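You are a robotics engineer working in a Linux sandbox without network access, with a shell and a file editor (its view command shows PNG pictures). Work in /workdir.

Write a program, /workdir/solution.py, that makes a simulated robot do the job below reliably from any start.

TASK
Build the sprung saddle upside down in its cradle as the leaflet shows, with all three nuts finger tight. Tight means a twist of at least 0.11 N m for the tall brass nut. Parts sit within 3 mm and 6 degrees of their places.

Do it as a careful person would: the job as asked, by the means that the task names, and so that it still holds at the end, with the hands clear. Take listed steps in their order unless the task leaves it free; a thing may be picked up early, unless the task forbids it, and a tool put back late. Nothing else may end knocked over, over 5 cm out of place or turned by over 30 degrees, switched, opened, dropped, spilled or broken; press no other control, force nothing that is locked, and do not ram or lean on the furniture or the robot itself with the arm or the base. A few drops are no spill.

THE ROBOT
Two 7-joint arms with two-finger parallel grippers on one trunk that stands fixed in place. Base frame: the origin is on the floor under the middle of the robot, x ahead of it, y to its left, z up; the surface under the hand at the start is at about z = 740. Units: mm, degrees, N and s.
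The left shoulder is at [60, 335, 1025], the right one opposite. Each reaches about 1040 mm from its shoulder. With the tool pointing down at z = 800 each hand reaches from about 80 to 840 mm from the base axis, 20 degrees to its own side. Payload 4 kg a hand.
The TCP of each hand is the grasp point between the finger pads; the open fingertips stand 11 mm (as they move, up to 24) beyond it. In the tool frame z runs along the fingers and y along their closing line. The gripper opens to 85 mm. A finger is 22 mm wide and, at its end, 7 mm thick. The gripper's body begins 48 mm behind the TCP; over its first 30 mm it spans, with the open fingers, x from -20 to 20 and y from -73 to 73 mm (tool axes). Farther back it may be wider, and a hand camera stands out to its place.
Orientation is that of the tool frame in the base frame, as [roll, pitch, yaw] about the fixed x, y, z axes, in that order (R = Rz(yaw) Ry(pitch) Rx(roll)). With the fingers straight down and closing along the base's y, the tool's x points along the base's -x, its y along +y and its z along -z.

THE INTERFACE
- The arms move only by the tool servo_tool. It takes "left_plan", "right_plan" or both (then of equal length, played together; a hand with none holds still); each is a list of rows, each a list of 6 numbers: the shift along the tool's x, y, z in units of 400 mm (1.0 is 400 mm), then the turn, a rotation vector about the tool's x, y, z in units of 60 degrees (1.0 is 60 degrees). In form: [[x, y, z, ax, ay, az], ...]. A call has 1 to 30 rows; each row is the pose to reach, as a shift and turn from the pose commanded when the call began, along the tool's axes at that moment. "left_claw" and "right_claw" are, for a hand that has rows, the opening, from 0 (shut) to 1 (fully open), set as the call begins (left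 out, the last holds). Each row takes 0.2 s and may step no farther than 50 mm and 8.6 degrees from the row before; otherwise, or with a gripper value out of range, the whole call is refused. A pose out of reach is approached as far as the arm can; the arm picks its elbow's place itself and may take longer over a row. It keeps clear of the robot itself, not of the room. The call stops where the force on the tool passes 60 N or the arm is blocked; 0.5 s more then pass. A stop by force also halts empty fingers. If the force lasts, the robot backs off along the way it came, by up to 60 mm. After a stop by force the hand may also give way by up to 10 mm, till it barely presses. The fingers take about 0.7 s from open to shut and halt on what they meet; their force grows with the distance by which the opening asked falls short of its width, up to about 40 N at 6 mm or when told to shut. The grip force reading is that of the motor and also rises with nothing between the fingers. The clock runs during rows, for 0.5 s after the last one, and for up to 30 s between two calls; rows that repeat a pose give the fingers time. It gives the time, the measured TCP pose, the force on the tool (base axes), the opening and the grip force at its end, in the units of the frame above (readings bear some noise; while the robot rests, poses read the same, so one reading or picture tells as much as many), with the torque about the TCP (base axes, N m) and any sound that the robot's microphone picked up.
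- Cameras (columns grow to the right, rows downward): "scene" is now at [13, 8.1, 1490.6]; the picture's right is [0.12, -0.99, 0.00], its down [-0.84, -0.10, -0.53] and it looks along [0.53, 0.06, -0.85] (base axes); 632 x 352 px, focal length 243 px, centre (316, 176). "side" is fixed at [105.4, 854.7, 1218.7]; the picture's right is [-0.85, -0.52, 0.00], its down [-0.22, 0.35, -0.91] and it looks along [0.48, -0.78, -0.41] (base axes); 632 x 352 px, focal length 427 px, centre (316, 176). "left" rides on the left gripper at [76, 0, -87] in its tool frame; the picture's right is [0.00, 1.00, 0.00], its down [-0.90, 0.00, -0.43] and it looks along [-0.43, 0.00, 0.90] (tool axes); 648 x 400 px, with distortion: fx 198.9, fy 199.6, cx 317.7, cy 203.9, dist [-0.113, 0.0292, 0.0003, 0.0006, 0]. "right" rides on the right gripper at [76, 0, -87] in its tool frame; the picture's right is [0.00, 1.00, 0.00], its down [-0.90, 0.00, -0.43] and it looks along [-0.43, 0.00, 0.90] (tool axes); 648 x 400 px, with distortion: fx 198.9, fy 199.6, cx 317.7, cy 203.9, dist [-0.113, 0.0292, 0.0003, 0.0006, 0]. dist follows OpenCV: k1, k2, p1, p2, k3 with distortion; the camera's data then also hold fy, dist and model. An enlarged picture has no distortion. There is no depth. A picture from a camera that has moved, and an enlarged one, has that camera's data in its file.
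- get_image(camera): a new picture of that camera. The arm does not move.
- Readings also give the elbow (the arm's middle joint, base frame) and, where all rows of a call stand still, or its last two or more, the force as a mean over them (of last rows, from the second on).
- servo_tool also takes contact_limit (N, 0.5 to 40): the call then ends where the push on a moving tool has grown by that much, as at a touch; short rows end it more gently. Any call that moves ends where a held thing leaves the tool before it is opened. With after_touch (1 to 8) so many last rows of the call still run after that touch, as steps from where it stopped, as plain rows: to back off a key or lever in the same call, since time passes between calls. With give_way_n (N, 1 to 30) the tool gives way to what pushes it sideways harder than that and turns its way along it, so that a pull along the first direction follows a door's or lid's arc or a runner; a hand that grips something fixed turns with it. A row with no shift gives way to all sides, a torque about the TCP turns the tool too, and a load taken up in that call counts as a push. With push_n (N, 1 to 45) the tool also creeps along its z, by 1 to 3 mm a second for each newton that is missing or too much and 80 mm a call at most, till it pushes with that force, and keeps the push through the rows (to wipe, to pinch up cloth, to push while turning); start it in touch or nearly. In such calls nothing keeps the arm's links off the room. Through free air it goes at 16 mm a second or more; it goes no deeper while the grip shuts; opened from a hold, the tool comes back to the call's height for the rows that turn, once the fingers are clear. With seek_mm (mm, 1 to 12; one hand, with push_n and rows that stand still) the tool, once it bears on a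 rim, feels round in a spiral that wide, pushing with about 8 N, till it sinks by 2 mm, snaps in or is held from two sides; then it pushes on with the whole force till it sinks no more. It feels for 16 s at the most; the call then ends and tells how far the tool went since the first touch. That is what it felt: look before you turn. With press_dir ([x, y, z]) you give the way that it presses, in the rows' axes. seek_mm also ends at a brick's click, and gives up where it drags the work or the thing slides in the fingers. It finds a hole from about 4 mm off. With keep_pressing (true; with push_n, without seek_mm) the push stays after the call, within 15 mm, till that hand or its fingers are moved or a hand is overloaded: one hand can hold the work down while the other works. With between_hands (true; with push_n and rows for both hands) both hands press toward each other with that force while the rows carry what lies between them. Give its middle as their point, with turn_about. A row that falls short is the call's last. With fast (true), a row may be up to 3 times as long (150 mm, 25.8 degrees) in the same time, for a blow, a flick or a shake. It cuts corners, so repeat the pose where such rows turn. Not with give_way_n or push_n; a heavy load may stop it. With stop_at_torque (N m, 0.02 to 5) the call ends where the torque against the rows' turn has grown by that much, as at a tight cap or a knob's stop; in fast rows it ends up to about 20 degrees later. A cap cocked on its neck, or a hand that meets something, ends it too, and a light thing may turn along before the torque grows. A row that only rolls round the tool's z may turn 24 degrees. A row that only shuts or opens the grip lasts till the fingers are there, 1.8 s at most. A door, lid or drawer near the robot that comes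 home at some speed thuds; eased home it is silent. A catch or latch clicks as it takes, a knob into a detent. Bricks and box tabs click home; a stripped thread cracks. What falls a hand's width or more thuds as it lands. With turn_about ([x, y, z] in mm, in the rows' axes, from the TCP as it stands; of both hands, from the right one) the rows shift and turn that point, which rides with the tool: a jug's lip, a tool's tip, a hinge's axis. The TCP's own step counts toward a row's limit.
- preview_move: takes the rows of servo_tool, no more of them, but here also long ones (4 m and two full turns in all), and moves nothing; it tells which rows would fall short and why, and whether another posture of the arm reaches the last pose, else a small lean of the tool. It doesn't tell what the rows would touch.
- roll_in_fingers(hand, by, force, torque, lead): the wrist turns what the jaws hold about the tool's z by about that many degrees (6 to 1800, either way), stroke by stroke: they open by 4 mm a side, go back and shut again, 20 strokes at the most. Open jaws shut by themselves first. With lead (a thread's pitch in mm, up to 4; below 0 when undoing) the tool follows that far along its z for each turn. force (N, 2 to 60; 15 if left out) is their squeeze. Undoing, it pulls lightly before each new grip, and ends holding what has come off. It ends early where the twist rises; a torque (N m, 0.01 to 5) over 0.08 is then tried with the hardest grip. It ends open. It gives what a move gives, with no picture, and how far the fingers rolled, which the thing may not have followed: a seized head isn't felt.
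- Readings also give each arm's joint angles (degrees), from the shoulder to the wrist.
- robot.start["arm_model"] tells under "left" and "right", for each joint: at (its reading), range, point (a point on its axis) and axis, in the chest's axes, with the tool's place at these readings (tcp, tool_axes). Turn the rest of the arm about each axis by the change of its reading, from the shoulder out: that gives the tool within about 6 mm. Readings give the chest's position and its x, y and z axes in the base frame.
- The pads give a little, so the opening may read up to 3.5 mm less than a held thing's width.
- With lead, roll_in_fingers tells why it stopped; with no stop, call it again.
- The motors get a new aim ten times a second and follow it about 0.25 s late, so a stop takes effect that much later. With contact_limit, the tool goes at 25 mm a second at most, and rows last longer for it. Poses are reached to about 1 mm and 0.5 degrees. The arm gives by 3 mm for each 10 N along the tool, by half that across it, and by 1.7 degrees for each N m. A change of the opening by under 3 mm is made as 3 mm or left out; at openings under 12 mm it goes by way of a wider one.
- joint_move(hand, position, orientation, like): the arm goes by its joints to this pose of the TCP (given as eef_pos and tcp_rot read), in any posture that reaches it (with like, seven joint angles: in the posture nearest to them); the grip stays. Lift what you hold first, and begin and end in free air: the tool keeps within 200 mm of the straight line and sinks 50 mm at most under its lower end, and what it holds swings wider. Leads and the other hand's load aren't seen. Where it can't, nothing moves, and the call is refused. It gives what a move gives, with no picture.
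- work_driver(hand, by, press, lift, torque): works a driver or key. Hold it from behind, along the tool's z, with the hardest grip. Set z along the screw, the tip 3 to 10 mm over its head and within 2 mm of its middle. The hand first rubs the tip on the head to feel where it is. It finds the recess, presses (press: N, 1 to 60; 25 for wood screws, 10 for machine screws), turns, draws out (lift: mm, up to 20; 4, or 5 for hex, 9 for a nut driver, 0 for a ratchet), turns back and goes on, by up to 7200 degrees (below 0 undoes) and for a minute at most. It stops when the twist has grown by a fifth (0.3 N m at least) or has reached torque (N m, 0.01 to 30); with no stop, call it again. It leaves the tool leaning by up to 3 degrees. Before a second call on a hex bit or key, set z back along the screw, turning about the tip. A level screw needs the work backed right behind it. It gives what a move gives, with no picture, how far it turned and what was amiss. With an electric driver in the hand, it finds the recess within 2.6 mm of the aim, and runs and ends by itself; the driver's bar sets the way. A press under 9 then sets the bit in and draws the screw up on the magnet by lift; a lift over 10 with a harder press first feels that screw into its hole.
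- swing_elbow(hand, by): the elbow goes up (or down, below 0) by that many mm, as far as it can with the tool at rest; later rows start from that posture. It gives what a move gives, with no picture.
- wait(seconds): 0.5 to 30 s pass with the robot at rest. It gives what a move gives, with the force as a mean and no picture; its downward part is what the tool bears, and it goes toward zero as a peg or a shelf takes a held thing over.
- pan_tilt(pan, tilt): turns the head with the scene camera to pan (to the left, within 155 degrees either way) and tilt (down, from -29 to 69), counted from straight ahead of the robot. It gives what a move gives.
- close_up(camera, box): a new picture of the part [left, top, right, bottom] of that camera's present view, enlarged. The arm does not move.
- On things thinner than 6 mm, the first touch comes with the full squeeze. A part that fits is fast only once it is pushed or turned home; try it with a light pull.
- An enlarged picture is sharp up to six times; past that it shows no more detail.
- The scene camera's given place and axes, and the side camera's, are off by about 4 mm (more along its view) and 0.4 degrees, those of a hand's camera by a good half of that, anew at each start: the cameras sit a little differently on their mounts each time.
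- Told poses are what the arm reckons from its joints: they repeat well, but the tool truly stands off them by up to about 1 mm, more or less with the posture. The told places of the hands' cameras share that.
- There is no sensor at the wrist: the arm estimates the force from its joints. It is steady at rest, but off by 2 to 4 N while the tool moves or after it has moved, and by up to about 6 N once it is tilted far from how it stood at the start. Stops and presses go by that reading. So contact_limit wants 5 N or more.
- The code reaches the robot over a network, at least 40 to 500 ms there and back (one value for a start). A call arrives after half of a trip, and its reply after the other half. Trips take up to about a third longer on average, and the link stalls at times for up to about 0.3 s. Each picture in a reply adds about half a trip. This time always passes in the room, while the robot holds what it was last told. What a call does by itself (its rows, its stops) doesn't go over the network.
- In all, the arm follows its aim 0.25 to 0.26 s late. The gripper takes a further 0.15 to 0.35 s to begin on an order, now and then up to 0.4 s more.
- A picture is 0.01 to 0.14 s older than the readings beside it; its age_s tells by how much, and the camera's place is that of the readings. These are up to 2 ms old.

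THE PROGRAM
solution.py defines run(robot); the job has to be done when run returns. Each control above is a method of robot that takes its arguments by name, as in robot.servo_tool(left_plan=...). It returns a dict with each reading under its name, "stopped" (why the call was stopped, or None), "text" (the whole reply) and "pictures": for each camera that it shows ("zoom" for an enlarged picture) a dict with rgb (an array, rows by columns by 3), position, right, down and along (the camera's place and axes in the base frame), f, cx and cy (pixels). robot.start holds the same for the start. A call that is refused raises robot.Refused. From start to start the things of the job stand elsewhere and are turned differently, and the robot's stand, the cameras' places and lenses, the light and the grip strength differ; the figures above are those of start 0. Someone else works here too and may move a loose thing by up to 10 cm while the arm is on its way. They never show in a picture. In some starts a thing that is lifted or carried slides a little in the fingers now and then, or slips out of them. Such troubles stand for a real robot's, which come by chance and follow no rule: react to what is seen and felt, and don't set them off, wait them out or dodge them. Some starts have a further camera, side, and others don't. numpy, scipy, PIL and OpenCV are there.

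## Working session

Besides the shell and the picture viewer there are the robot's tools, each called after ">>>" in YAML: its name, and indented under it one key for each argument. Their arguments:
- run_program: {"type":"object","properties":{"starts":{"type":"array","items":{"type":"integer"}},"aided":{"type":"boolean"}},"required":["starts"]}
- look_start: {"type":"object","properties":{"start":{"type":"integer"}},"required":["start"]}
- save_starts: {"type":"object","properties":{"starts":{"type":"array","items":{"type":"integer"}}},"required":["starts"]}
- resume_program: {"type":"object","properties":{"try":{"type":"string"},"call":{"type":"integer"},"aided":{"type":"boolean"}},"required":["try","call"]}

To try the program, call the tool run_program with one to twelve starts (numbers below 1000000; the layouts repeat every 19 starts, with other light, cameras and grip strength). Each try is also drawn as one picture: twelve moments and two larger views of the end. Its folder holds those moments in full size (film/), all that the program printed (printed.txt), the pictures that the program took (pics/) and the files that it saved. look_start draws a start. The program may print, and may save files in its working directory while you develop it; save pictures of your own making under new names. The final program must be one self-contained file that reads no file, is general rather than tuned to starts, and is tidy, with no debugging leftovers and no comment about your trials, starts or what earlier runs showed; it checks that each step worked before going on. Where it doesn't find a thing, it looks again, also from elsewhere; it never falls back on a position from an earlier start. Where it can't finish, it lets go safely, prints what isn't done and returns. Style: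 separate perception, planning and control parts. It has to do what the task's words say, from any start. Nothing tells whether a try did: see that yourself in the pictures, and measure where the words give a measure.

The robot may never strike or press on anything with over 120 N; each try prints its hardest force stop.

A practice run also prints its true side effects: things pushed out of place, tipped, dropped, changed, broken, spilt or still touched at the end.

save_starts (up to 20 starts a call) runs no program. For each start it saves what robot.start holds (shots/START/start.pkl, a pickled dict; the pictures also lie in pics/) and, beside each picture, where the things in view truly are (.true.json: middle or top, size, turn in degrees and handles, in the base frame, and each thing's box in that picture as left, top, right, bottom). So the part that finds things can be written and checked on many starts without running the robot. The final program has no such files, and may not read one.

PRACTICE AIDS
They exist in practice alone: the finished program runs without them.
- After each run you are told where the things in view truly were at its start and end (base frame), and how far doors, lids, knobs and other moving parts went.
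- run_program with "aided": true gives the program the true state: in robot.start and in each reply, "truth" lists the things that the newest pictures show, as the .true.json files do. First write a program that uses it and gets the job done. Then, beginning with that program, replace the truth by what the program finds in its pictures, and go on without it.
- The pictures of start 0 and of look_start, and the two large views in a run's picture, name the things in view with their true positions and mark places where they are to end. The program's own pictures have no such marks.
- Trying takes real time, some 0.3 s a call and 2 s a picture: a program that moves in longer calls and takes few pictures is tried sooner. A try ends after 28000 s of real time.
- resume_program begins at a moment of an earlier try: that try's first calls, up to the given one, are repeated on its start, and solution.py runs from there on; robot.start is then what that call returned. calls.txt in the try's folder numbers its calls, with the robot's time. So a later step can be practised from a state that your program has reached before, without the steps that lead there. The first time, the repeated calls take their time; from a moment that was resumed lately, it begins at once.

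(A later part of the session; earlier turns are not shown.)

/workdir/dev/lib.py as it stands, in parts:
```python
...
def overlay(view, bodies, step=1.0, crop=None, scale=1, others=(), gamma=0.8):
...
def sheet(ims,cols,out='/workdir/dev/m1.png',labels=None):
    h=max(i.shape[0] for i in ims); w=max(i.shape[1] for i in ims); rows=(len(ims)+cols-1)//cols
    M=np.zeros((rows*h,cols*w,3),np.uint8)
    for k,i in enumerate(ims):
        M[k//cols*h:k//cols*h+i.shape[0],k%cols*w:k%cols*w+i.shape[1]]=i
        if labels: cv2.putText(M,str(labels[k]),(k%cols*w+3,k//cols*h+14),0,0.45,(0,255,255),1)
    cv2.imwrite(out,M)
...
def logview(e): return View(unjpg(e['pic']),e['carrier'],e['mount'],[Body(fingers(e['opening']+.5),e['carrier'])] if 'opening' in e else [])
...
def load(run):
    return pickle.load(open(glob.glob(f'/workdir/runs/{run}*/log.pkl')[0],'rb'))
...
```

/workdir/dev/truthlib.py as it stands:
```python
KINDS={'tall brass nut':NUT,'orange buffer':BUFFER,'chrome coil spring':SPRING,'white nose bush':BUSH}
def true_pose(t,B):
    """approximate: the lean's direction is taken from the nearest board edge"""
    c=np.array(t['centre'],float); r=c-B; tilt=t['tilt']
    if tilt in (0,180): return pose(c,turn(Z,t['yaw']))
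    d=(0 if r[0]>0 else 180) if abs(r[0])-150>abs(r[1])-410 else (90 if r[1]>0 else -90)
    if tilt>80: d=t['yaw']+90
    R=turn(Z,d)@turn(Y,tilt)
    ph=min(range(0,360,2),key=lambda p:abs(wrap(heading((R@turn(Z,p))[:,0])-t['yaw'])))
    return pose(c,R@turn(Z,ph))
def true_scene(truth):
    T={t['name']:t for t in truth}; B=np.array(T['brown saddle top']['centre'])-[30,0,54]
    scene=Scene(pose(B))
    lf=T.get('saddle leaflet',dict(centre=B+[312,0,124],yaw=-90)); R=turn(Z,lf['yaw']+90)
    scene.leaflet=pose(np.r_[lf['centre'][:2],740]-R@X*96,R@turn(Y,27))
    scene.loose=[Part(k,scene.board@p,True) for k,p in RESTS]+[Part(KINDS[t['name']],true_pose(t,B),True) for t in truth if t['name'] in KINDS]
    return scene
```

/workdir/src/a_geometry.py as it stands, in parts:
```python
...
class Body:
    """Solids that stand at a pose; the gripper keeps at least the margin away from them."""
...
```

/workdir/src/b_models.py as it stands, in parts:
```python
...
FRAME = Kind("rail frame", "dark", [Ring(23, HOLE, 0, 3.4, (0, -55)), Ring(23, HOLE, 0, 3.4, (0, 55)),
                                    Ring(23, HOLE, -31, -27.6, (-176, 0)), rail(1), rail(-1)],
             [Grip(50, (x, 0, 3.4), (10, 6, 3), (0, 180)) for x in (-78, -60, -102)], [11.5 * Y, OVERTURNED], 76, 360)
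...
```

>>> run_program:
  starts: [202,215,216,217,218,219,220,221]
  aided: true

```text
start 202: the program ran to its end; ended at 2096 s after 971 calls; force stops 0; side effects: saddle nut on the floor; picture: runs/025_start202/film.png
truly, at the start (base frame, mm): black spring seat middle [575.0, -65.0, 765.0], turned -90.0 degrees; orange buffer middle [296.0, 80.0, 758.0], turned -126.0 degrees; chrome coil spring middle [307.0, -51.0, 768.0], turned 118.0 degrees; silver spring cap middle [575.0, -140.0, 764.0], turned -90.0 degrees; black spring seat middle [505.0, -65.0, 765.0], turned -90.0 degrees; orange buffer middle [363.0, 155.0, 767.0], turned -99.0 degrees; chrome coil spring middle [501.0, -308.0, 760.0], turned -166.0 degrees; silver spring cap middle [505.0, -140.0, 764.0], turned -90.0 degrees; white nose bush middle [333.0, -313.0, 751.0], turned 45.0 degrees; black rail frame middle [450.0, 390.0, 780.0], turned 0.0 degrees; red reflector bracket middle [455.0, 530.0, 778.0], turned -90.0 degrees; tall brass nut middle [399.0, -282.0, 747.0], turned -13.0 degrees; tall brass nut middle [624.0, -219.0, 754.0], turned -28.0 degrees; tall brass nut middle [458.0, -122.0, 754.0], turned -16.0 degrees; brown saddle top middle [505.0, 145.0, 803.0], turned -90.0 degrees; saddle job board middle [475.0, 145.0, 768.0], turned -90.0 degrees
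truly, at the end (base frame, mm): black spring seat middle [450.0, 66.0, 793.0], turned -90.0 degrees; orange buffer middle [450.0, 66.0, 815.0], turned -141.0 degrees; chrome coil spring middle [560.0, 66.0, 816.0], turned 150.0 degrees; silver spring cap middle [450.0, 67.0, 838.0], turned -61.0 degrees; black spring seat middle [560.0, 66.0, 793.0], turned -91.0 degrees; orange buffer middle [560.0, 66.0, 815.0], turned -84.0 degrees; chrome coil spring middle [450.0, 66.0, 816.0], turned -105.0 degrees; silver spring cap middle [560.0, 67.0, 838.0], turned -90.0 degrees; white nose bush middle [505.0, 242.0, 800.0], turned 150.0 degrees; black rail frame middle [505.0, 154.0, 830.0], turned -90.0 degrees; red reflector bracket middle [505.0, 66.0, 863.0], turned -90.0 degrees; tall brass nut middle [-136.0, 394.0, 7.0], turned -175.0 degrees; tall brass nut middle [560.0, 66.0, 854.0], turned 0.0 degrees; tall brass nut middle [450.0, 66.0, 854.0], turned -88.0 degrees
left 1 ['nut on the nose stud'] 2095.6 END real 2734 cpu 203 rss 304

start 215: the program ran to its end; ended at 1269 s after 641 calls; force stops 0; side effects: none; picture: runs/025_start215/film.png
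truly, at the start (base frame, mm): black spring seat middle [575.0, -215.0, 765.0], turned -90.0 degrees; orange buffer middle [529.0, -472.0, 758.0], turned -173.0 degrees; chrome coil spring middle [645.0, -388.0, 768.0], turned -165.0 degrees; silver spring cap middle [575.0, -290.0, 764.0], turned -90.0 degrees; black spring seat middle [505.0, -215.0, 765.0], turned -90.0 degrees; orange buffer middle [373.0, 13.0, 767.0], turned -163.0 degrees; chrome coil spring middle [320.0, -406.0, 769.0], turned -82.0 degrees; silver spring cap middle [505.0, -290.0, 764.0], turned -90.0 degrees; white nose bush middle [422.0, -467.0, 751.0], turned -131.0 degrees; black rail frame middle [450.0, 240.0, 780.0], turned 0.0 degrees; red reflector bracket middle [455.0, 380.0, 778.0], turned -90.0 degrees; tall brass nut middle [307.0, -191.0, 747.0], turned -86.0 degrees; tall brass nut middle [352.0, -323.0, 754.0], turned 45.0 degrees; tall brass nut middle [426.0, -177.0, 754.0], turned 96.0 degrees; brown saddle top middle [505.0, -5.0, 803.0], turned -90.0 degrees; saddle job board middle [475.0, -5.0, 768.0], turned -90.0 degrees
truly, at the end (base frame, mm): black spring seat middle [450.0, -62.0, 797.0], turned -101.0 degrees; orange buffer middle [450.0, -66.0, 819.0], turned -124.0 degrees; chrome coil spring middle [450.0, -67.0, 820.0], turned -136.0 degrees; silver spring cap middle [450.0, -70.0, 842.0], turned -55.0 degrees; black spring seat middle [560.0, -54.0, 797.0], turned -101.0 degrees; orange buffer middle [560.0, -58.0, 819.0], turned -174.0 degrees; chrome coil spring middle [561.0, -58.0, 820.0], turned -60.0 degrees; silver spring cap middle [560.0, -63.0, 842.0], turned -55.0 degrees; white nose bush middle [492.0, 113.0, 837.0], turned -67.0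 degrees; black rail frame middle [515.0, 9.0, 839.0], turned -97.0 degrees; red reflector bracket middle [458.0, 405.0, 778.0], turned -90.0 degrees; tall brass nut middle [307.0, -191.0, 747.0], turned -86.0 degrees; tall brass nut middle [351.0, -297.0, 754.0], turned 44.0 degrees; tall brass nut middle [426.0, -151.0, 754.0], turned 96.0 degrees
left 5 ['rail frame on its studs'] 1269.2 END real 1800 cpu 386 rss 376

start 216: the program ran to its end; ended at 1354 s after 665 calls; force stops 0; side effects: none; picture: runs/025_start216/film.png
truly, at the start (base frame, mm): black spring seat middle [575.0, -165.0, 765.0], turned -90.0 degrees; orange buffer middle [300.0, 77.0, 751.0], turned -95.0 degrees; chrome coil spring middle [311.0, -81.0, 769.0], turned -144.0 degrees; silver spring cap middle [575.0, -240.0, 764.0], turned -90.0 degrees; black spring seat middle [505.0, -165.0, 765.0], turned -90.0 degrees; orange buffer middle [416.0, -352.0, 767.0], turned -85.0 degrees; chrome coil spring middle [555.0, -303.0, 772.0], turned -100.0 degrees; silver spring cap middle [505.0, -240.0, 764.0], turned -90.0 degrees; white nose bush middle [662.0, -401.0, 751.0], turned -172.0 degrees; black rail frame middle [450.0, 290.0, 780.0], turned 0.0 degrees; red reflector bracket middle [455.0, 430.0, 778.0], turned -90.0 degrees; tall brass nut middle [615.0, -310.0, 754.0], turned 160.0 degrees; tall brass nut middle [297.0, -187.0, 745.0], turned 53.0 degrees; tall brass nut middle [433.0, -423.0, 745.0], turned -137.0 degrees; brown saddle top middle [505.0, 45.0, 803.0], turned -90.0 degrees; saddle job board middle [475.0, 45.0, 768.0], turned -90.0 degrees
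truly, at the end (base frame, mm): black spring seat middle [449.0, -10.0, 797.0], turned -84.0 degrees; orange buffer middle [450.0, -14.0, 819.0], turned 111.0 degrees; chrome coil spring middle [450.0, -15.0, 820.0], turned -103.0 degrees; silver spring cap middle [450.0, -18.0, 842.0], turned -68.0 degrees; black spring seat middle [558.0, 1.0, 797.0], turned -99.0 degrees; orange buffer middle [559.0, -2.0, 819.0], turned -47.0 degrees; chrome coil spring middle [559.0, -3.0, 820.0], turned -94.0 degrees; silver spring cap middle [560.0, -7.0, 842.0], turned -68.0 degrees; white nose bush middle [486.0, 167.0, 837.0], turned -119.0 degrees; black rail frame middle [516.0, 61.0, 837.0], turned -97.0 degrees; red reflector bracket middle [459.0, 458.0, 778.0], turned -90.0 degrees; tall brass nut middle [613.0, -283.0, 754.0], turned 159.0 degrees; tall brass nut middle [297.0, -187.0, 745.0], turned 53.0 degrees; tall brass nut middle [433.0, -423.0, 745.0], turned -137.0 degrees
left 5 ['rail frame on its studs'] 1354.0 END real 2183 cpu 417 rss 411

start 217: the program ran to its end; ended at 1370 s after 466 calls; force stops 0; side effects: none; picture: runs/025_start217/film.png
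truly, at the start (base frame, mm): black spring seat middle [525.0, -65.0, 765.0], turned -90.0 degrees; orange buffer middle [305.0, -155.0, 767.0], turned -157.0 degrees; chrome coil spring middle [669.0, -218.0, 763.0], turned -175.0 degrees; silver spring cap middle [525.0, -140.0, 764.0], turned -90.0 degrees; black spring seat middle [455.0, -65.0, 765.0], turned -90.0 degrees; orange buffer middle [416.0, -330.0, 758.0], turned -81.0 degrees; chrome coil spring middle [303.0, 146.0, 772.0], turned -2.0 degrees; silver spring cap middle [455.0, -140.0, 764.0], turned -90.0 degrees; white nose bush middle [696.0, -154.0, 751.0], turned 147.0 degrees; black rail frame middle [400.0, 390.0, 780.0], turned 0.0 degrees; red reflector bracket middle [405.0, 530.0, 778.0], turned -90.0 degrees; tall brass nut middle [471.0, -319.0, 745.0], turned 147.0 degrees; tall brass nut middle [371.0, -193.0, 754.0], turned -79.0 degrees; tall brass nut middle [286.0, -20.0, 754.0], turned 138.0 degrees; brown saddle top middle [455.0, 145.0, 803.0], turned -90.0 degrees; saddle job board middle [425.0, 145.0, 768.0], turned -90.0 degrees
truly, at the end (base frame, mm): black spring seat middle [400.0, 67.0, 793.0], turned -75.0 degrees; orange buffer middle [510.0, 67.0, 815.0], turned -143.0 degrees; chrome coil spring middle [400.0, 67.0, 816.0], turned -121.0 degrees; silver spring cap middle [401.0, 67.0, 838.0], turned -61.0 degrees; black spring seat middle [510.0, 67.0, 793.0], turned -90.0 degrees; orange buffer middle [400.0, 67.0, 815.0], turned -37.0 degrees; chrome coil spring middle [510.0, 68.0, 816.0], turned 2.0 degrees; silver spring cap middle [511.0, 68.0, 838.0], turned -75.0 degrees; white nose bush middle [455.0, 243.0, 800.0], turned -139.0 degrees; black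 rail frame middle [456.0, 155.0, 830.0], turned -90.0 degrees; red reflector bracket middle [455.0, 67.0, 863.0], turned -89.0 degrees; tall brass nut middle [455.0, 243.0, 820.0], turned -177.0 degrees; tall brass nut middle [510.0, 67.0, 854.0], turned -102.0 degrees; tall brass nut middle [400.0, 67.0, 854.0], turned 13.0 degrees
left 0 [] 1370.2 END real 2334 cpu 58 rss 312

start 218: the program ran to its end; ended at 1218 s after 562 calls; force stops 0; side effects: none; picture: runs/025_start218/film.png
truly, at the start (base frame, mm): black spring seat middle [475.0, -265.0, 765.0], turned -90.0 degrees; orange buffer middle [267.0, -116.0, 767.0], turned 109.0 degrees; chrome coil spring middle [238.0, -196.0, 772.0], turned 114.0 degrees; silver spring cap middle [475.0, -340.0, 764.0], turned -90.0 degrees; black spring seat middle [405.0, -265.0, 765.0], turned -90.0 degrees; orange buffer middle [579.0, -363.0, 758.0], turned -13.0 degrees; chrome coil spring middle [326.0, -230.0, 772.0], turned -77.0 degrees; silver spring cap middle [405.0, -340.0, 764.0], turned -90.0 degrees; white nose bush middle [385.0, -445.0, 760.0], turned 91.0 degrees; black rail frame middle [350.0, 190.0, 780.0], turned 0.0 degrees; red reflector bracket middle [355.0, 330.0, 778.0], turned -90.0 degrees; tall brass nut middle [269.0, -479.0, 747.0], turned 0.0 degrees; tall brass nut middle [653.0, -408.0, 745.0], turned 76.0 degrees; tall brass nut middle [235.0, -404.0, 754.0], turned -34.0 degrees; brown saddle top middle [405.0, -55.0, 803.0], turned -90.0 degrees; saddle job board middle [375.0, -55.0, 768.0], turned -90.0 degrees
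truly, at the end (base frame, mm): black spring seat middle [343.0, -129.0, 811.0], turned -109.0 degrees; orange buffer middle [455.0, -137.0, 815.0], turned -16.0 degrees; chrome coil spring middle [347.0, -130.0, 834.0], turned 92.0 degrees; silver spring cap middle [351.0, -131.0, 856.0], turned -58.0 degrees; black spring seat middle [451.0, -136.0, 793.0], turned -35.0 degrees; orange buffer middle [347.0, -130.0, 833.0], turned 88.0 degrees; chrome coil spring middle [456.0, -138.0, 816.0], turned -77.0 degrees; silver spring cap middle [459.0, -139.0, 838.0], turned -65.0 degrees; white nose bush middle [412.0, 43.0, 817.0], turned 150.0 degrees; black rail frame middle [478.0, -497.0, 751.0], turned 119.0 degrees; red reflector bracket middle [355.0, 330.0, 778.0], turned -90.0 degrees; tall brass nut middle [269.0, -479.0, 747.0], turned 0.0 degrees; tall brass nut middle [653.0, -408.0, 745.0], turned 76.0 degrees; tall brass nut middle [235.0, -404.0, 754.0], turned -34.0 degrees
left 5 ['rail frame on its studs'] 1217.8 END real 1790 cpu 367 rss 373

start 219: the program ran to its end; ended at 1581 s after 566 calls; force stops 0; side effects: none; picture: runs/025_start219/film.png
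truly, at the start (base frame, mm): black spring seat middle [625.0, -165.0, 765.0], turned -90.0 degrees; orange buffer middle [349.0, -258.0, 758.0], turned -150.0 degrees; chrome coil spring middle [613.0, -421.0, 763.0], turned 66.0 degrees; silver spring cap middle [625.0, -240.0, 764.0], turned -90.0 degrees; black spring seat middle [555.0, -165.0, 765.0], turned -90.0 degrees; orange buffer middle [422.0, 21.0, 767.0], turned 17.0 degrees; chrome coil spring middle [354.0, -72.0, 763.0], turned 161.0 degrees; silver spring cap middle [555.0, -240.0, 764.0], turned -90.0 degrees; white nose bush middle [674.0, -331.0, 760.0], turned 141.0 degrees; black rail frame middle [500.0, 290.0, 780.0], turned 0.0 degrees; red reflector bracket middle [505.0, 430.0, 778.0], turned -90.0 degrees; tall brass nut middle [492.0, -286.0, 754.0], turned 148.0 degrees; tall brass nut middle [429.0, -156.0, 754.0], turned 21.0 degrees; tall brass nut middle [689.0, -268.0, 747.0], turned 98.0 degrees; brown saddle top middle [555.0, 45.0, 803.0], turned -90.0 degrees; saddle job board middle [525.0, 45.0, 768.0], turned -90.0 degrees
truly, at the end (base frame, mm): black spring seat middle [500.0, -33.0, 793.0], turned -106.0 degrees; orange buffer middle [500.0, -32.0, 815.0], turned -119.0 degrees; chrome coil spring middle [609.0, -32.0, 816.0], turned 111.0 degrees; silver spring cap middle [500.0, -32.0, 838.0], turned -75.0 degrees; black spring seat middle [610.0, -32.0, 793.0], turned -105.0 degrees; orange buffer middle [610.0, -33.0, 815.0], turned -14.0 degrees; chrome coil spring middle [500.0, -33.0, 816.0], turned 155.0 degrees; silver spring cap middle [610.0, -32.0, 838.0], turned -75.0 degrees; white nose bush middle [555.0, 143.0, 800.0], turned -175.0 degrees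; black rail frame middle [555.0, 55.0, 830.0], turned -90.0 degrees; red reflector bracket middle [555.0, -33.0, 863.0], turned -90.0 degrees; tall brass nut middle [500.0, -33.0, 854.0], turned -33.0 degrees; tall brass nut middle [610.0, -33.0, 854.0], turned -32.0 degrees; tall brass nut middle [555.0, 143.0, 820.0], turned 3.0 degrees
left 0 [] 1581.3 END real 2404 cpu 104 rss 304

start 220: the program ran to its end; ended at 1548 s after 577 calls; force stops 0; side effects: none; picture: runs/025_start220/film.png
truly, at the start (base frame, mm): black spring seat middle [575.0, -65.0, 765.0], turned -90.0 degrees; orange buffer middle [346.0, 184.0, 767.0], turned 8.0 degrees; chrome coil spring middle [377.0, -296.0, 763.0], turned 122.0 degrees; silver spring cap middle [575.0, -140.0, 764.0], turned -90.0 degrees; black spring seat middle [505.0, -65.0, 765.0], turned -90.0 degrees; orange buffer middle [598.0, -211.0, 767.0], turned -87.0 degrees; chrome coil spring middle [502.0, -284.0, 768.0], turned -37.0 degrees; silver spring cap middle [505.0, -140.0, 764.0], turned -90.0 degrees; white nose bush middle [609.0, -263.0, 760.0], turned 125.0 degrees; black rail frame middle [450.0, 390.0, 780.0], turned 0.0 degrees; red reflector bracket middle [455.0, 530.0, 778.0], turned -90.0 degrees; tall brass nut middle [333.0, -107.0, 754.0], turned 175.0 degrees; tall brass nut middle [524.0, -190.0, 754.0], turned -136.0 degrees; tall brass nut middle [400.0, -81.0, 754.0], turned 57.0 degrees; brown saddle top middle [505.0, 145.0, 803.0], turned -90.0 degrees; saddle job board middle [475.0, 145.0, 768.0], turned -90.0 degrees
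truly, at the end (base frame, mm): black spring seat middle [449.0, 67.0, 793.0], turned -90.0 degrees; orange buffer middle [449.0, 66.0, 815.0], turned 10.0 degrees; chrome coil spring middle [560.0, 67.0, 816.0], turned 175.0 degrees; silver spring cap middle [449.0, 67.0, 838.0], turned -60.0 degrees; black spring seat middle [559.0, 67.0, 793.0], turned -90.0 degrees; orange buffer middle [559.0, 67.0, 815.0], turned -57.0 degrees; chrome coil spring middle [449.0, 67.0, 816.0], turned -75.0 degrees; silver spring cap middle [559.0, 66.0, 838.0], turned -45.0 degrees; white nose bush middle [505.0, 243.0, 800.0], turned -173.0 degrees; black rail frame middle [505.0, 155.0, 830.0], turned -90.0 degrees; red reflector bracket middle [504.0, 67.0, 863.0], turned -90.0 degrees; tall brass nut middle [449.0, 67.0, 854.0], turned 151.0 degrees; tall brass nut middle [505.0, 243.0, 820.0], turned -119.0 degrees; tall brass nut middle [559.0, 67.0, 854.0], turned 36.0 degrees
left 0 [] 1548.2 END real 2647 cpu 214 rss 308

start 221: the program ran to its end; ended at 1633 s after 647 calls; force stops 0; side effects: none; picture: runs/025_start221/film.png
truly, at the start (base frame, mm): black spring seat middle [575.0, -65.0, 765.0], turned -90.0 degrees; orange buffer middle [296.0, 80.0, 758.0], turned -126.0 degrees; chrome coil spring middle [307.0, -51.0, 768.0], turned 118.0 degrees; silver spring cap middle [575.0, -140.0, 764.0], turned -90.0 degrees; black spring seat middle [505.0, -65.0, 765.0], turned -90.0 degrees; orange buffer middle [363.0, 155.0, 767.0], turned -99.0 degrees; chrome coil spring middle [501.0, -308.0, 760.0], turned -166.0 degrees; silver spring cap middle [505.0, -140.0, 764.0], turned -90.0 degrees; white nose bush middle [333.0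, -313.0, 751.0], turned 45.0 degrees; black rail frame middle [450.0, 390.0, 780.0], turned 0.0 degrees; red reflector bracket middle [455.0, 530.0, 778.0], turned -90.0 degrees; tall brass nut middle [399.0, -282.0, 747.0], turned -13.0 degrees; tall brass nut middle [624.0, -219.0, 754.0], turned -28.0 degrees; tall brass nut middle [458.0, -122.0, 754.0], turned -16.0 degrees; brown saddle top middle [505.0, 145.0, 803.0], turned -90.0 degrees; saddle job board middle [475.0, 145.0, 768.0], turned -90.0 degrees
truly, at the end (base frame, mm): black spring seat middle [450.0, 67.0, 793.0], turned -90.0 degrees; orange buffer middle [450.0, 66.0, 815.0], turned -141.0 degrees; chrome coil spring middle [560.0, 67.0, 816.0], turned 150.0 degrees; silver spring cap middle [450.0, 67.0, 838.0], turned -60.0 degrees; black spring seat middle [560.0, 66.0, 793.0], turned -92.0 degrees; orange buffer middle [560.0, 67.0, 815.0], turned -87.0 degrees; chrome coil spring middle [450.0, 67.0, 816.0], turned -104.0 degrees; silver spring cap middle [560.0, 67.0, 838.0], turned -90.0 degrees; white nose bush middle [505.0, 243.0, 800.0], turned 150.0 degrees; black rail frame middle [505.0, 155.0, 830.0], turned -90.0 degrees; red reflector bracket middle [505.0, 67.0, 863.0], turned -90.0 degrees; tall brass nut middle [505.0, 243.0, 820.0], turned 122.0 degrees; tall brass nut middle [560.0, 67.0, 854.0], turned -25.0 degrees; tall brass nut middle [450.0, 67.0, 854.0], turned 25.0 degrees
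left 0 [] 1633.2 END real 2719 cpu 177 rss 305
```

```bash
cd /workdir; for s in 215 216 218; do echo == $s; grep -n "MISS" -A28 runs/025_start$s/trace.txt | grep -v "^[0-9]*-rail" | cut -c1-230 | head -30; done
```

```text
== 215
123: 515.5 MISS on purpose rail frame on its studs 1.1
124- 518.4    * servo_tool {'contact_limit': 10} -> stopped in row 6 (left hand): the force on the tool changed by as much as was asked; the commanded pose now lies on the row's line, as far along as the tool got [ 29.  -1. 117.] 
125- 535.6    * servo_tool {'push_n': 8, 'seek_mm': 3} -> None [ 31.  -1. 113.] z 862.6 F [-3.7, -3.3, 7.2] w 50.0 ['the left tool went since the first touch: [1.5, 0.6, -2.8]']
126- 544.4    * servo_tool {'push_n': 8, 'seek_mm': 3} -> stopped in row 2 (left hand): it sank and bears again, or is held from two sides; the commanded pose is now the measured one [ 29.  -1. 112.] z 861.8 F [3.3, 0.2, -0.1] w 5
127- 562.5    * servo_tool {'push_n': 8, 'seek_mm': 3} -> None [ 30.  -1. 108.] z 858.0 F [-2.7, 4.2, 5.6] w 49.5 ['the left tool went since the first touch: [1.1, -1.0, -3.1]']
128- 563.5   lowered [ 1.8  -0.9   0.01] [-3.7  6.3  8.4]
129- 575.6   cant [ 0.    0.    0.   -0.    4.13 -0.  ] [(0.61, 0.8), (0.6, 0.8), (0.87, 12.7)] | true [ 0.1  87.39 -5.33] tilt 4 # [116, 117, 118]
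130- 577.8   fitted rail frame 0.50 [ 0.11 -0.87  1.31] | true [ 0.1  87.39 -5.33] tilt 4 # 119
131- 580.8   fitted rail frame 0.46 [-0.02 -0.9   1.66] | true [ 0.1  87.39 -5.33] tilt 4 # 120
133- 580.8 HITCH rail frame on its studs the rail frame is not seen in its place [-117.   54.  230.] w 49.5
134- 588.9 board_again 0.58 [ 1.14  0.12  0.    0.02  0.01 -0.  ] # 121
135- 588.9 TRUTH [([30.0, 9.0, 87.0], 4)]
136- 588.9 sightings rail frame [(0.3, [59.0, 8.0, 48.0]), (0.22, [18.0, 10.0, 100.0]), (0.16, [37.0, 4.0, 108.0]), (0.15, [-53.0, 16.0, 108.0])] [([30.0, 9.0, 87.0], 4)] # [122]
137- 626.7   locate rail frame 0.52 [30.  9. 88.] moved [-28.97   0.9   40.21] tilt 4 colour [0.91, 0.79] | true [-0.23  0.54 -0.53] tilt 4 # 130
138- 626.7 -- plan_fitting rail frame on its studs rail frame [ 30. -80.  94.] left g0 cost 1.0 lean 4/0 drop 0 to [ 30.  -0. 107.]
139- 650.7   again 0.54 [-0.04  0.9  -0.  ] | true [-0.16 88.23 -6.93] tilt 4 # 132
140- 657.6   held 0.48 1 [ 0.38 -0.08 -0.03] [-0.01 -0.08 -0.15] w 49.5 | true [-0.32  0.01 -0.65] tilt 4 # 133
141- 657.6   held 0.51 0 [-0.   -0.05  0.69] [-0.03 -0.22 -0.  ] w 49.5 | true [-0.36 -0.06 -0.3 ] tilt 4 # 134
142- 664.9   held 0.30 0 [-1.48 -0.21 13.1 ] [-0.19 -9.8   0.02] w 50.0 | true [1.67 2.08 1.6 ] tilt 20 # 135
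143- 664.9   studs 0.10 [-3.39  2.4   0.09] # 136
145- 664.9 HITCH rail frame on its studs the studs are not where they were [ 30.  24. 153.] w 50.0
146- 673.1    * servo_tool {'contact_limit': 8} -> stopped in row 9 (left hand): the force on the tool changed by as much as was asked; the commanded pose now lies on the row's line, as far along as the tool got [ 34.   1. 119.] z
147- 682.1 board_again 0.26 [ 1.65 20.96  0.06  0.   -0.   -0.38] # 138
148- 683.7 find_board 0.46 [476.76  21.32 749.04  -0.01  -0.01  -0.45] # 139
149- 697.4 pads 0.79 # 140
150- 697.4 saddle 0.12 [470.32  23.21 762.95  -0.01  -0.     1.09] # [141, 142, 143]
151- 703.1 pads 0.81 # 144
== 216
117: 509.3 MISS on purpose rail frame on its studs 2.2
118- 511.7    * servo_tool {'contact_limit': 10} -> stopped in row 4 (left hand): the force on the tool changed by as much as was asked; the commanded pose now lies on the row's line, as far along as the tool got [ 33.  -3. 123.] 
119- 518.9    * servo_tool {'push_n': 8, 'seek_mm': 3} -> stopped in row 2 (left hand): it sank and bears again, or is held from two sides; the commanded pose is now the measured one [ 34.  -4. 114.] z 864.4 F [-0.5, 0.0, 0.1] w 4
120- 520.2    * servo_tool {'contact_limit': 10} -> stopped in row 4 (left hand): the force on the tool changed by as much as was asked; the commanded pose now lies on the row's line, as far along as the tool got [ 34.  -5. 114.] 
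121- 537.3    * servo_tool {'push_n': 8, 'seek_mm': 3} -> None [ 33.  -5. 112.] z 861.6 F [3.2, 1.1, 4.5] w 49.6 ['the left tool went since the first touch: [-0.7, -0.4, -2.0]']
122- 538.7    * servo_tool {'contact_limit': 10} -> stopped in row 3 (left hand): the force on the tool changed by as much as was asked; the commanded pose now lies on the row's line, as far along as the tool got [ 33.  -5. 111.] 
123- 551.0    * servo_tool {'push_n': 8, 'seek_mm': 3} -> stopped in row 2 (left hand): it sank and bears again, or is held from two sides; the commanded pose is now the measured one [ 39. -10. 102.] z 851.9 F [0.5, -0.2, 0.7] w 4
124- 552.0   lowered [ 2.16 -4.12 -4.27] [-5.6  6.2 -1.7]
125- 563.2   cant [ 0.    0.    8.8   9.08 -2.84 -0.  ] [(0.64, 2.9), (0.13, 17.6), (0.65, -2.0)] | true [  8.73  78.6  -17.6 ] tilt 13 # [108, 109, 110]
126- 565.3   fitted rail frame 0.16 [ 0.02 -0.7   3.56] | true [  8.72  78.59 -26.4 ] tilt 13 # 111
127- 568.8   fitted rail frame 0.20 [-0.01 -0.68  0.74] | true [  8.72  78.59 -26.4 ] tilt 13 # 112
129- 568.8 HITCH rail frame on its studs the rail frame is not seen in its place [-120.   38.  230.] w 50.0
130- 576.6 board_again 0.65 [-0.08 -0.86 -0.13  0.01  0.   -0.02] # 113
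131- 576.6 TRUTH [([39.0, 1.0, 75.0], 13)]
132- 576.6 sightings rail frame [(0.38, [120.0, 35.0, 8.0]), (0.19, [84.0, 7.0, 8.0]), (0.18, [-108.0, -121.0, 108.0]), (0.17, [30.0, 21.0, 8.0])] [([39.0, 1.0, 75.0], 13)] # [114]
133- 611.9   locate rail frame 0.16 [97. 16. 30.] moved [-23.   -19.78  22.16] tilt 15 colour [0.27, 0.53] | true [-58.32 -14.92  44.87] tilt 13 # 122
134- 632.9   locate rail frame 0.44 [38.  0. 74.] moved [-46.17  -6.71  65.69] tilt 13 colour [0.88, 0.95] | true [0.79 0.2  1.34] tilt 13 # 124
135- 632.9 -- plan_fitting rail frame on its studs rail frame [ 29. -84. 100.] left g0 cost 1.7 lean 13/0 drop 0 to [ 30.   0. 107.]
136- 655.2   again 0.45 [0.05 0.34 0.  ] | true [  9.91  84.09 -25.35] tilt 13 # 126
137- 661.8   held 0.31 1 [-0.17 -0.1  -0.03] [ 0.   -0.41 -0.04] w 49.6 | true [ 0.47 -0.5   0.68] tilt 13 # 127
138- 661.8   held 0.36 0 [ 0.    0.06 -0.9 ] [-0.76  0.36  0.  ] w 49.6 | true [ 0.73 -0.5   0.36] tilt 13 # 128
139- 666.6   held 0.34 0 [-1.46 -0.43 12.71] [-0.3  -8.24  0.02] w 49.6 | true [1.83 2.34 1.77] tilt 12 # 129
140- 666.6   studs 0.39 [-1.98 -1.24 -0.1 ] # 130
141- 671.9    * servo_tool {'contact_limit': 10} -> stopped in row 7 (left hand): the force on the tool changed by as much as was asked; the commanded pose now lies on the row's line, as far along as the tool got [ 30.   2. 116.] 
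142- 689.1    * servo_tool {'push_n': 8, 'seek_mm': 3} -> None [ 33.   1. 113.] z 863.1 F [-4.1, 2.4, 4.0] w 49.6 ['the left tool went since the first touch: [2.8, -1.1, -2.7]']
143- 690.3    * servo_tool {'contact_limit': 10} -> stopped in row 3 (left hand): the force on the tool changed by as much as was asked; the commanded pose now lies on the row's line, as far along as the tool got [ 33.   1. 113.] 
144- 707.5    * servo_tool {'push_n': 8, 'seek_mm': 3} -> None [ 32.   2. 110.] z 859.9 F [2.5, -3.3, 5.6] w 50.3 ['the left tool went since the first touch: [-1.1, 1.1, -2.5]']
145- 708.5   lowered [ 2.47 -0.74  0.66] [ 2.1 -1.1 10.7]
== 218
96: 429.5 MISS on purpose rail frame on its studs 1.1
97- 431.9    * servo_tool {'contact_limit': 10} -> stopped in row 4 (left hand): the force on the tool changed by as much as was asked; the commanded pose now lies on the row's line, as far along as the tool got [ 29.  -0. 121.] z
98- 444.7    * servo_tool {'push_n': 8, 'seek_mm': 3} -> stopped in row 2 (left hand): it sank and bears again, or is held from two sides; the commanded pose is now the measured one [ 31.  -1. 113.] z 863.4 F [-1.1, 1.8, 0.4] w 49
99- 446.1    * servo_tool {'contact_limit': 10} -> stopped in row 4 (left hand): the force on the tool changed by as much as was asked; the commanded pose now lies on the row's line, as far along as the tool got [ 31.  -1. 113.] z
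100- 462.4    * servo_tool {'push_n': 8, 'seek_mm': 3} -> stopped in row 2 (left hand): it sank and bears again, or is held from two sides; the commanded pose is now the measured one [ 29.  -1. 111.] z 861.5 F [1.8, 0.1, 0.0] w 49
101- 463.7    * servo_tool {'contact_limit': 10} -> stopped in row 3 (left hand): the force on the tool changed by as much as was asked; the commanded pose now lies on the row's line, as far along as the tool got [ 30.  -2. 111.] 
102- 480.9    * servo_tool {'push_n': 8, 'seek_mm': 3} -> None [ 30.  -1. 109.] z 859.0 F [-1.9, 5.8, 7.4] w 49.9 ['the left tool went since the first touch: [-0.2, 1.2, -1.9]']
103- 482.0   lowered [ 1.11 -0.43  1.65] [-3.1  7.3 13.9]
104- 493.1   cant [ 0.    0.    0.   -0.    4.13 -0.  ] [(0.65, 1.5), (0.56, 2.2), (0.76, 12.7)] | true [ 0.14 88.07 -5.58] tilt 4 # [90, 91, 92]
105- 495.1   fitted rail frame 0.35 [-0.71 -0.02  0.79] | true [ 0.14 88.07 -5.58] tilt 4 # 93
106- 499.3   fitted rail frame 0.46 [-0.71 -0.05  0.57] | true [ 0.14 88.07 -5.58] tilt 4 # 94
108- 499.3 HITCH rail frame on its studs the rail frame is not seen in its place [-51. 136. 233.] w 50.6
109- 508.2 board_again 0.67 [ 0.59  0.04 -0.02  0.   -0.01  0.01] # 95
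110- 508.2 TRUTH [([30.0, 10.0, 87.0], 4)]
111- 508.2 sightings rail frame [(0.3, [-15.0, 295.0, 31.0]), (0.26, [72.0, -52.0, 8.0]), (0.23, [-178.0, -254.0, 8.0]), (0.19, [-105.0, -49.0, 90.0])] [([30.0, 10.0, 87.0], 4)] # [96]
112- 543.1   locate rail frame 0.13 [-37. 337.  48.] moved [-21.55  42.86  17.37] tilt 48 colour [0.02, 0.04] | true [  66.76 -327.47   39.05] tilt 4 # 104
113- 566.2   locate rail frame 0.18 [ 45. -20.  66.] moved [-26.87  32.65  58.35] tilt 49 colour [0.85, 0.79] | true [-15.31  29.7   20.66] tilt 4 # 106
114- 593.5    * swing_elbow {'hand': 'right', 'by': 200} -> None [-202. -383.  225.] z 975.5 F [-0.4, -0.3, -0.5] w 49.9 []
115- 593.5   locate rail frame 0.13 [-176. -252.    8.] moved [ 1.47  2.37 -0.28] tilt 165 colour [0.28, 0.23] | true [206.07 261.8   79.28] tilt 4 # 108
116- 612.0    * swing_elbow {'hand': 'right', 'by': 200} -> None [-56. 264. 203.] z 952.8 F [-0.1, -0.3, 0.2] w 49.9 []
117- 614.4   locate rail frame 0.12 [-72.  87.  55.] moved [-20.11 -48.47  44.66] tilt 15 colour [0.46, 0.13] | true [101.51 -77.33  32.32] tilt 4 # 110
118- 632.4   locate rail frame 0.14 [-104.  -10.  102.] moved [ 0.54 39.36 11.37] tilt 12 colour [0.5, 0.07] | true [134.16  19.67 -14.72] tilt 4 # 112
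119- 655.0   locate rail frame 0.11 [ -7. 372.   8.] moved [-22.09  -7.01   0.08] tilt 4 colour [0.04, 0.05] | true [  36.54 -361.98   78.93] tilt 4 # 114
120- 675.1    * swing_elbow {'hand': 'left', 'by': 200} -> None [  22. -146.  215.] z 964.7 F [0.7, 0.7, -1.1] w 50.6 []
121- 677.5   locate rail frame 0.43 [30.  9. 86.] moved [32.44 29.28 67.19] tilt 8 colour [0.76, 0.91] | true [-0.41  0.99  0.92] tilt 4 # 116
122- 677.5 -- plan_fitting rail frame on its studs rail frame [ 33. -80.  86.] right g0 cost 2.1 lean 8/0 drop 0 to [ 30.  -0. 107.]
123- 706.0   again 0.41 [-0.87 -0.13 -0.  ] | true [-2.3  89.9   1.15] tilt 4 # 118
124- 712.2   held 0.46 1 [-0.52 -0.37 -0.07] [-0.06  0.68  0.42] w 49.9 | true [-0.87  1.61 -0.13] tilt 4 # 119
```

```bash
cd /workdir; for s in 202 217 219 220 221; do echo == $s; grep "MISS\|HITCH\|cant\|fitted r\|seek" runs/025_start$s/trace.txt | cut -c1-200; done
```

```text
== 202
 335.0 HITCH coil spring on the near rear stud the coil spring is no longer where it was [  14. -410.   65.] w 55.7
 478.4 HITCH spring cap on the near rear stud the spring cap does not come up with the hand [ 100. -286.   60.] w 33.3
 616.4 MISS on purpose rail frame on its studs 1.1
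 636.9    * servo_tool {'push_n': 8, 'seek_mm': 3} -> None [ 30.  -1. 114.] z 863.8 F [-4.8, 3.6, 6.2] w 50.1 ['the left tool went since the first touch: [0.7, 0.4, 0.0]']
 655.6    * servo_tool {'push_n': 8, 'seek_mm': 3} -> None [ 29.  -1. 110.] z 859.7 F [-1.8, 2.3, 8.9] w 49.6 ['the left tool went since the first touch: [-1.0, 0.8, -3.6]']
 670.1   cant [0. 0. 0. 0. 0. 0.] [(0.65, 0.8), (0.56, 0.1), (0.43, -0.6)] | true [-0.41 87.54 -5.1 ] tilt 4 # [126, 127, 128]
 672.5   fitted rail frame 0.30 [ 0.1  -0.68  0.74] | true [-0.41 87.54 -5.1 ] tilt 4 # 129
 696.2 MISS on purpose reflector bracket on its studs 2.2
 709.9    * servo_tool {'push_n': 8, 'seek_mm': 3} -> stopped in row 2 (left hand): it sank and bears again, or is held from two sides; the commanded pose is now the measured one [ 29. -85. 135.] z 88
 720.3   cant [0. 0. 0. 0. 0. 0.] [(0.46, 0.8), (0.62, -1.3)] | true [-0.8  -1.32 18.4 ] tilt 4 # [136, 137]
 722.4   fitted reflector bracket 0.31 [0.73 0.01 1.61] | true [-0.8  -1.32 18.4 ] tilt 4 # 138
 740.3 HITCH nut on the far rear stud the left arm stopped: stopped in row 15 (left hand): the held thing left the tool; the commanded pose is now the measured one [-90. -65. 124.] w 0.0
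1063.2 HITCH nut on the near rear stud the nut does not come up with the hand [-110.  -88.   56.] w 0.0
1107.6 HITCH nut on the near rear stud LET GO on purpose [-91. -82. 165.] w 26.0
1522.7 HITCH nut on the nose stud the right arm stopped: stopped in row 13 (right hand): the held thing left the tool; the commanded pose is now the measured one [-194.  -73.   75.] w 0.0
1721.4 HITCH nut on the nose stud no nut is to be found [-35.  15. 133.] w 50.1
1903.6 HITCH nut on the nose stud no nut is to be found [-33.  15. 134.] w 50.1
== 217
 401.4    * servo_tool {'push_n': 8, 'seek_mm': 3} -> stopped in row 2 (right hand): it sank and bears again, or is held from two sides; the commanded pose is now the measured one [ 85. -79. 106.] z 8
 514.6 MISS on purpose rail frame on its studs 1.1
 522.4    * servo_tool {'push_n': 8, 'seek_mm': 3} -> stopped in row 2 (left hand): it sank and bears again, or is held from two sides; the commanded pose is now the measured one [ 30.  -1. 108.] z 85
 536.1   cant [0. 0. 0. 0. 0. 0.] [(0.74, 1.5), (0.69, 0.1), (0.85, 0.1)] | true [  1.48  87.55 -11.35] tilt 0 # [92, 93, 94]
 538.5   fitted rail frame 0.46 [ 0.06 -0.72  0.06] | true [  1.48  87.55 -11.35] tilt 0 # 95
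 562.3 MISS on purpose reflector bracket on its studs 2.2
 575.0   cant [0. 0. 0. 0. 0. 0.] [(0.59, 0.8), (0.73, -2.0)] | true [ 1.09 -0.6  18.15] tilt 0 # [102, 103]
 577.1   fitted reflector bracket 0.44 [ 0.01 -0.02 -0.22] | true [ 1.09 -0.6  18.15] tilt 0 # 104
 854.5 HITCH nut on the near rear stud LET GO on purpose [ -73. -123.  164.] w 25.9
== 219
 498.1 MISS on purpose rail frame on its studs 1.1
 506.6    * servo_tool {'push_n': 8, 'seek_mm': 3} -> stopped in row 2 (left hand): it sank and bears again, or is held from two sides; the commanded pose is now the measured one [ 30.  -1. 109.] z 85
 522.0   cant [0. 0. 0. 0. 0. 0.] [(0.73, 0.8), (0.69, 1.5), (0.83, -0.6)] | true [ -0.27  87.53 -12.  ] tilt 0 # [94, 95, 96]
 524.7   fitted rail frame 0.46 [-0.67 -0.12  0.72] | true [ -0.27  87.53 -12.  ] tilt 0 # 97
 556.5 MISS on purpose reflector bracket on its studs 2.2
 568.0    * servo_tool {'push_n': 8, 'seek_mm': 3} -> stopped in row 2 (left hand): it sank and bears again, or is held from two sides; the commanded pose is now the measured one [ 29. -85. 133.] z 88
 579.5   cant [0. 0. 0. 0. 0. 0.] [(0.52, -0.6), (0.67, -0.6)] | true [-0.45 -0.42 17.5 ] tilt 0 # [104, 105]
 581.9   fitted reflector bracket 0.43 [-0.03  0.01  0.49] | true [-0.45 -0.42 17.5 ] tilt 0 # 106
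 856.8 HITCH nut on the near rear stud LET GO on purpose [ -55. -316.   83.] w 26.0
1272.4 HITCH nut on the nose stud the nut is no longer where it was [-109.   74.   81.] w 28.1
1319.2 HITCH nut on the nose stud the nut is not between the fingers as it should be [-45.  39.  27.] w 14.0
== 220
 245.6 HITCH coil spring on the far rear stud the right arm stopped: stopped in row 7 (right hand): the held thing left the tool; the commanded pose is now the measured one [ -39. -314.  103.] w 23.2
 486.3 MISS on purpose rail frame on its studs 2.2
 500.4    * servo_tool {'push_n': 8, 'seek_mm': 3} -> stopped in row 2 (left hand): it sank and bears again, or is held from two sides; the commanded pose is now the measured one [ 29.  -2. 117.] z 86
 510.4    * servo_tool {'push_n': 8, 'seek_mm': 3} -> stopped in row 2 (left hand): it sank and bears again, or is held from two sides; the commanded pose is now the measured one [ 23.  -6. 102.] z 85
 522.2   cant [ 0.   -0.    5.3  -5.5  -1.72  0.  ] [(0.17, 10.6), (0.61, 2.2), (0.66, -2.0)] | true [ -8.99  80.07 -16.76] tilt 13 # [112, 113, 114]
 524.3   fitted rail frame 0.18 [-0.68 -0.01  3.4 ] | true [ -8.99  80.06 -22.06] tilt 13 # 115
 527.0   fitted rail frame 0.13 [-0.   -0.72  3.13] | true [ -8.99  80.06 -22.06] tilt 13 # 116
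 527.0 HITCH rail frame on its studs the rail frame is not seen in its place [-104.  -61.  228.] w 49.7
 540.5   cant [ 0.   -0.    5.65 -5.86 -1.83  0.  ] [(0.16, 11.3), (0.62, 2.2), (0.64, -2.0)] | true [ -8.99  80.07 -16.76] tilt 13 # [118, 119, 120]
 542.6   fitted rail frame 0.18 [0.07 0.7  3.22] | true [ -8.99  80.06 -22.41] tilt 13 # 121
 545.3   fitted rail frame 0.15 [-0.71 -0.01  4.64] | true [ -8.99  80.06 -22.41] tilt 13 # 122
 649.6   cant [0. 0. 0. 0. 0. 0.] [(0.73, 0.1), (0.65, -0.6), (0.85, 0.1)] | true [  0.37  87.46 -11.76] tilt 0 # [141, 142, 143]
 651.7   fitted rail frame 0.42 [0.77 0.01 1.41] | true [  0.37  87.46 -11.76] tilt 0 # 144
 671.0 HITCH reflector bracket on its studs LET GO on purpose [-44. 136. 149.] w 22.7
 806.2 MISS on purpose reflector bracket on its studs 2.2
 816.8    * servo_tool {'push_n': 8, 'seek_mm': 3} -> stopped in row 2 (left hand): it sank and bears again, or is held from two sides; the commanded pose is now the measured one [ 31. -86. 133.] z 88
 826.0   cant [0. 0. 0. 0. 0. 0.] [(0.49, 0.1), (0.67, -0.6)] | true [-0.07 -0.89 17.74] tilt 0 # [171, 172]
 827.8   fitted reflector bracket 0.39 [ 0.03 -0.79  0.02] | true [-0.07 -0.89 17.74] tilt 0 # 173
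== 221
 503.4 MISS on purpose rail frame on its studs 2.2
 516.5    * servo_tool {'push_n': 8, 'seek_mm': 3} -> stopped in row 2 (left hand): it sank and bears again, or is held from two sides; the commanded pose is now the measured one [ 31.  -1. 117.] z 86
 532.9    * servo_tool {'push_n': 8, 'seek_mm': 3} -> stopped in row 2 (left hand): it sank and bears again, or is held from two sides; the commanded pose is now the measured one [ 31.  -1. 111.] z 86
 551.3    * servo_tool {'push_n': 8, 'seek_mm': 3} -> None [ 30.  -1. 107.] z 857.1 F [4.6, 5.7, 6.5] w 49.5 ['the left tool went since the first touch: [-0.9, -0.2, -2.8]']
 563.2   cant [ 0.   0.   0.  -0.   3.9  0. ] [(0.67, 0.8), (0.55, 0.8), (0.66, 12.0)] | true [ 0.03 87.83 -5.44] tilt 4 # [108, 109, 110]
 565.2   fitted rail frame 0.38 [ 0.04 -0.01  1.41] | true [ 0.03 87.83 -5.44] tilt 4 # 111
 567.9   fitted rail frame 0.55 [ 0.02 -0.81  0.9 ] | true [ 0.03 87.83 -5.44] tilt 4 # 112
 567.9 HITCH rail frame on its studs the rail frame is not seen in its place [-102.  -60.  231.] w 49.5
 581.0   cant [ 0.    0.    0.   -0.    3.67  0.  ] [(0.66, 1.5), (0.56, 0.8), (0.69, 11.3)] | true [ 0.03 87.83 -5.44] tilt 4 # [114, 115, 116]
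 583.0   fitted rail frame 0.39 [-0.04 -0.69  0.95] | true [ 0.03 87.83 -5.44] tilt 4 # 117
 585.7   fitted rail frame 0.54 [-0.01 -0.75  0.77] | true [ 0.03 87.83 -5.44] tilt 4 # 118
 613.7   cant [0. 0. 0. 0. 0. 0.] [(0.66, 0.1), (0.56, 0.8), (0.73, 0.1)] | true [ -0.06  88.2  -12.43] tilt 0 # [125, 126, 127]
 615.7   fitted rail frame 0.36 [-0.06 -0.7  -0.06] | true [ -0.06  88.2  -12.43] tilt 0 # 128
 630.8 HITCH reflector bracket on its studs LET GO on purpose [-36. 349. 114.] w 22.8
 765.8 MISS on purpose reflector bracket on its studs 2.2
 780.8    * servo_tool {'push_n': 8, 'seek_mm': 3} -> stopped in row 2 (left hand): it sank and bears again, or is held from two sides; the commanded pose is now the measured one [ 29. -84. 136.] z 88
 790.1   cant [0. 0. 0. 0. 0. 0.] [(0.43, -2.0), (0.55, -1.3)] | true [ 0.01 -0.78 17.07] tilt 0 # [155, 156]
 791.8   fitted reflector bracket 0.39 [ 0.7  -0.06 -0.43] | true [ 0.01 -0.78 17.07] tilt 0 # 157
 813.1 HITCH nut on the far rear stud LET GO on purpose [  6. -42. 164.] w 26.4
```

```bash
cd /workdir/dev; python3 - <<'E'
exec(open('/workdir/dev/lib.py').read())
ims=[]
for run,i in (('025_start202',128),('025_start215',118),('025_start221',110),('025_start217',94),('025_start216',109),('025_start220',112)):
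    e=load(run)[i]; v=logview(e); ims.append(overlay(v,[Body(FRAME.eyes,e['guess'])],step=2,scale=.66))
sheet(ims,3)
E
cd ..; for f in runs/02[0-4]_start*/trace.txt; do awk -v f=$f '/-- plan_fitting/{k=$0} /seek_mm/{print f, substr(k,24,22), substr($0,1,7)}' $f; done | cut -c6-80
```

```text
021_start105/trace.txt spring cap on the near  363.8 
021_start111/trace.txt spring cap on the far   398.4 
021_start111/trace.txt nose bush on the nose   488.4 
021_start111/trace.txt nose bush on the nose   498.8 
021_start111/trace.txt nose bush on the nose   505.9 
021_start111/trace.txt nose bush on the nose   514.7 
023_start200/trace.txt coil spring on the nea  320.9 
023_start200/trace.txt spring cap on the near  417.2 
023_start201/trace.txt coil spring on the nea  356.9 
023_start201/trace.txt spring cap on the near  437.8 
023_start203/trace.txt coil spring on the nea  320.1 
023_start203/trace.txt coil spring on the nea  338.7 
023_start203/trace.txt coil spring on the nea  352.0 
023_start209/trace.txt spring cap on the near  461.2 
023_start209/trace.txt reflector bracket on i  678.5 
024_start205/trace.txt coil spring on the far  306.1 
024_start205/trace.txt spring cap on the near  479.4 
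024_start208/trace.txt rail frame on its stud  606.4 
024_start208/trace.txt reflector bracket on i  659.6 
024_start212/trace.txt spring cap on the near  366.8 
024_start213/trace.txt reflector bracket on i  564.6 
024_start214/trace.txt rail frame on its stud  516.4 
024_start214/trace.txt reflector bracket on i  564.6 
024_start214/trace.txt nut on the nose stud n 1035.2 
024_start214/trace.txt nut on the nose stud n 1054.4 
024_start214/trace.txt nut on the nose stud n 1073.9 
024_start214/trace.txt nut on the nose stud n 1091.1 
```

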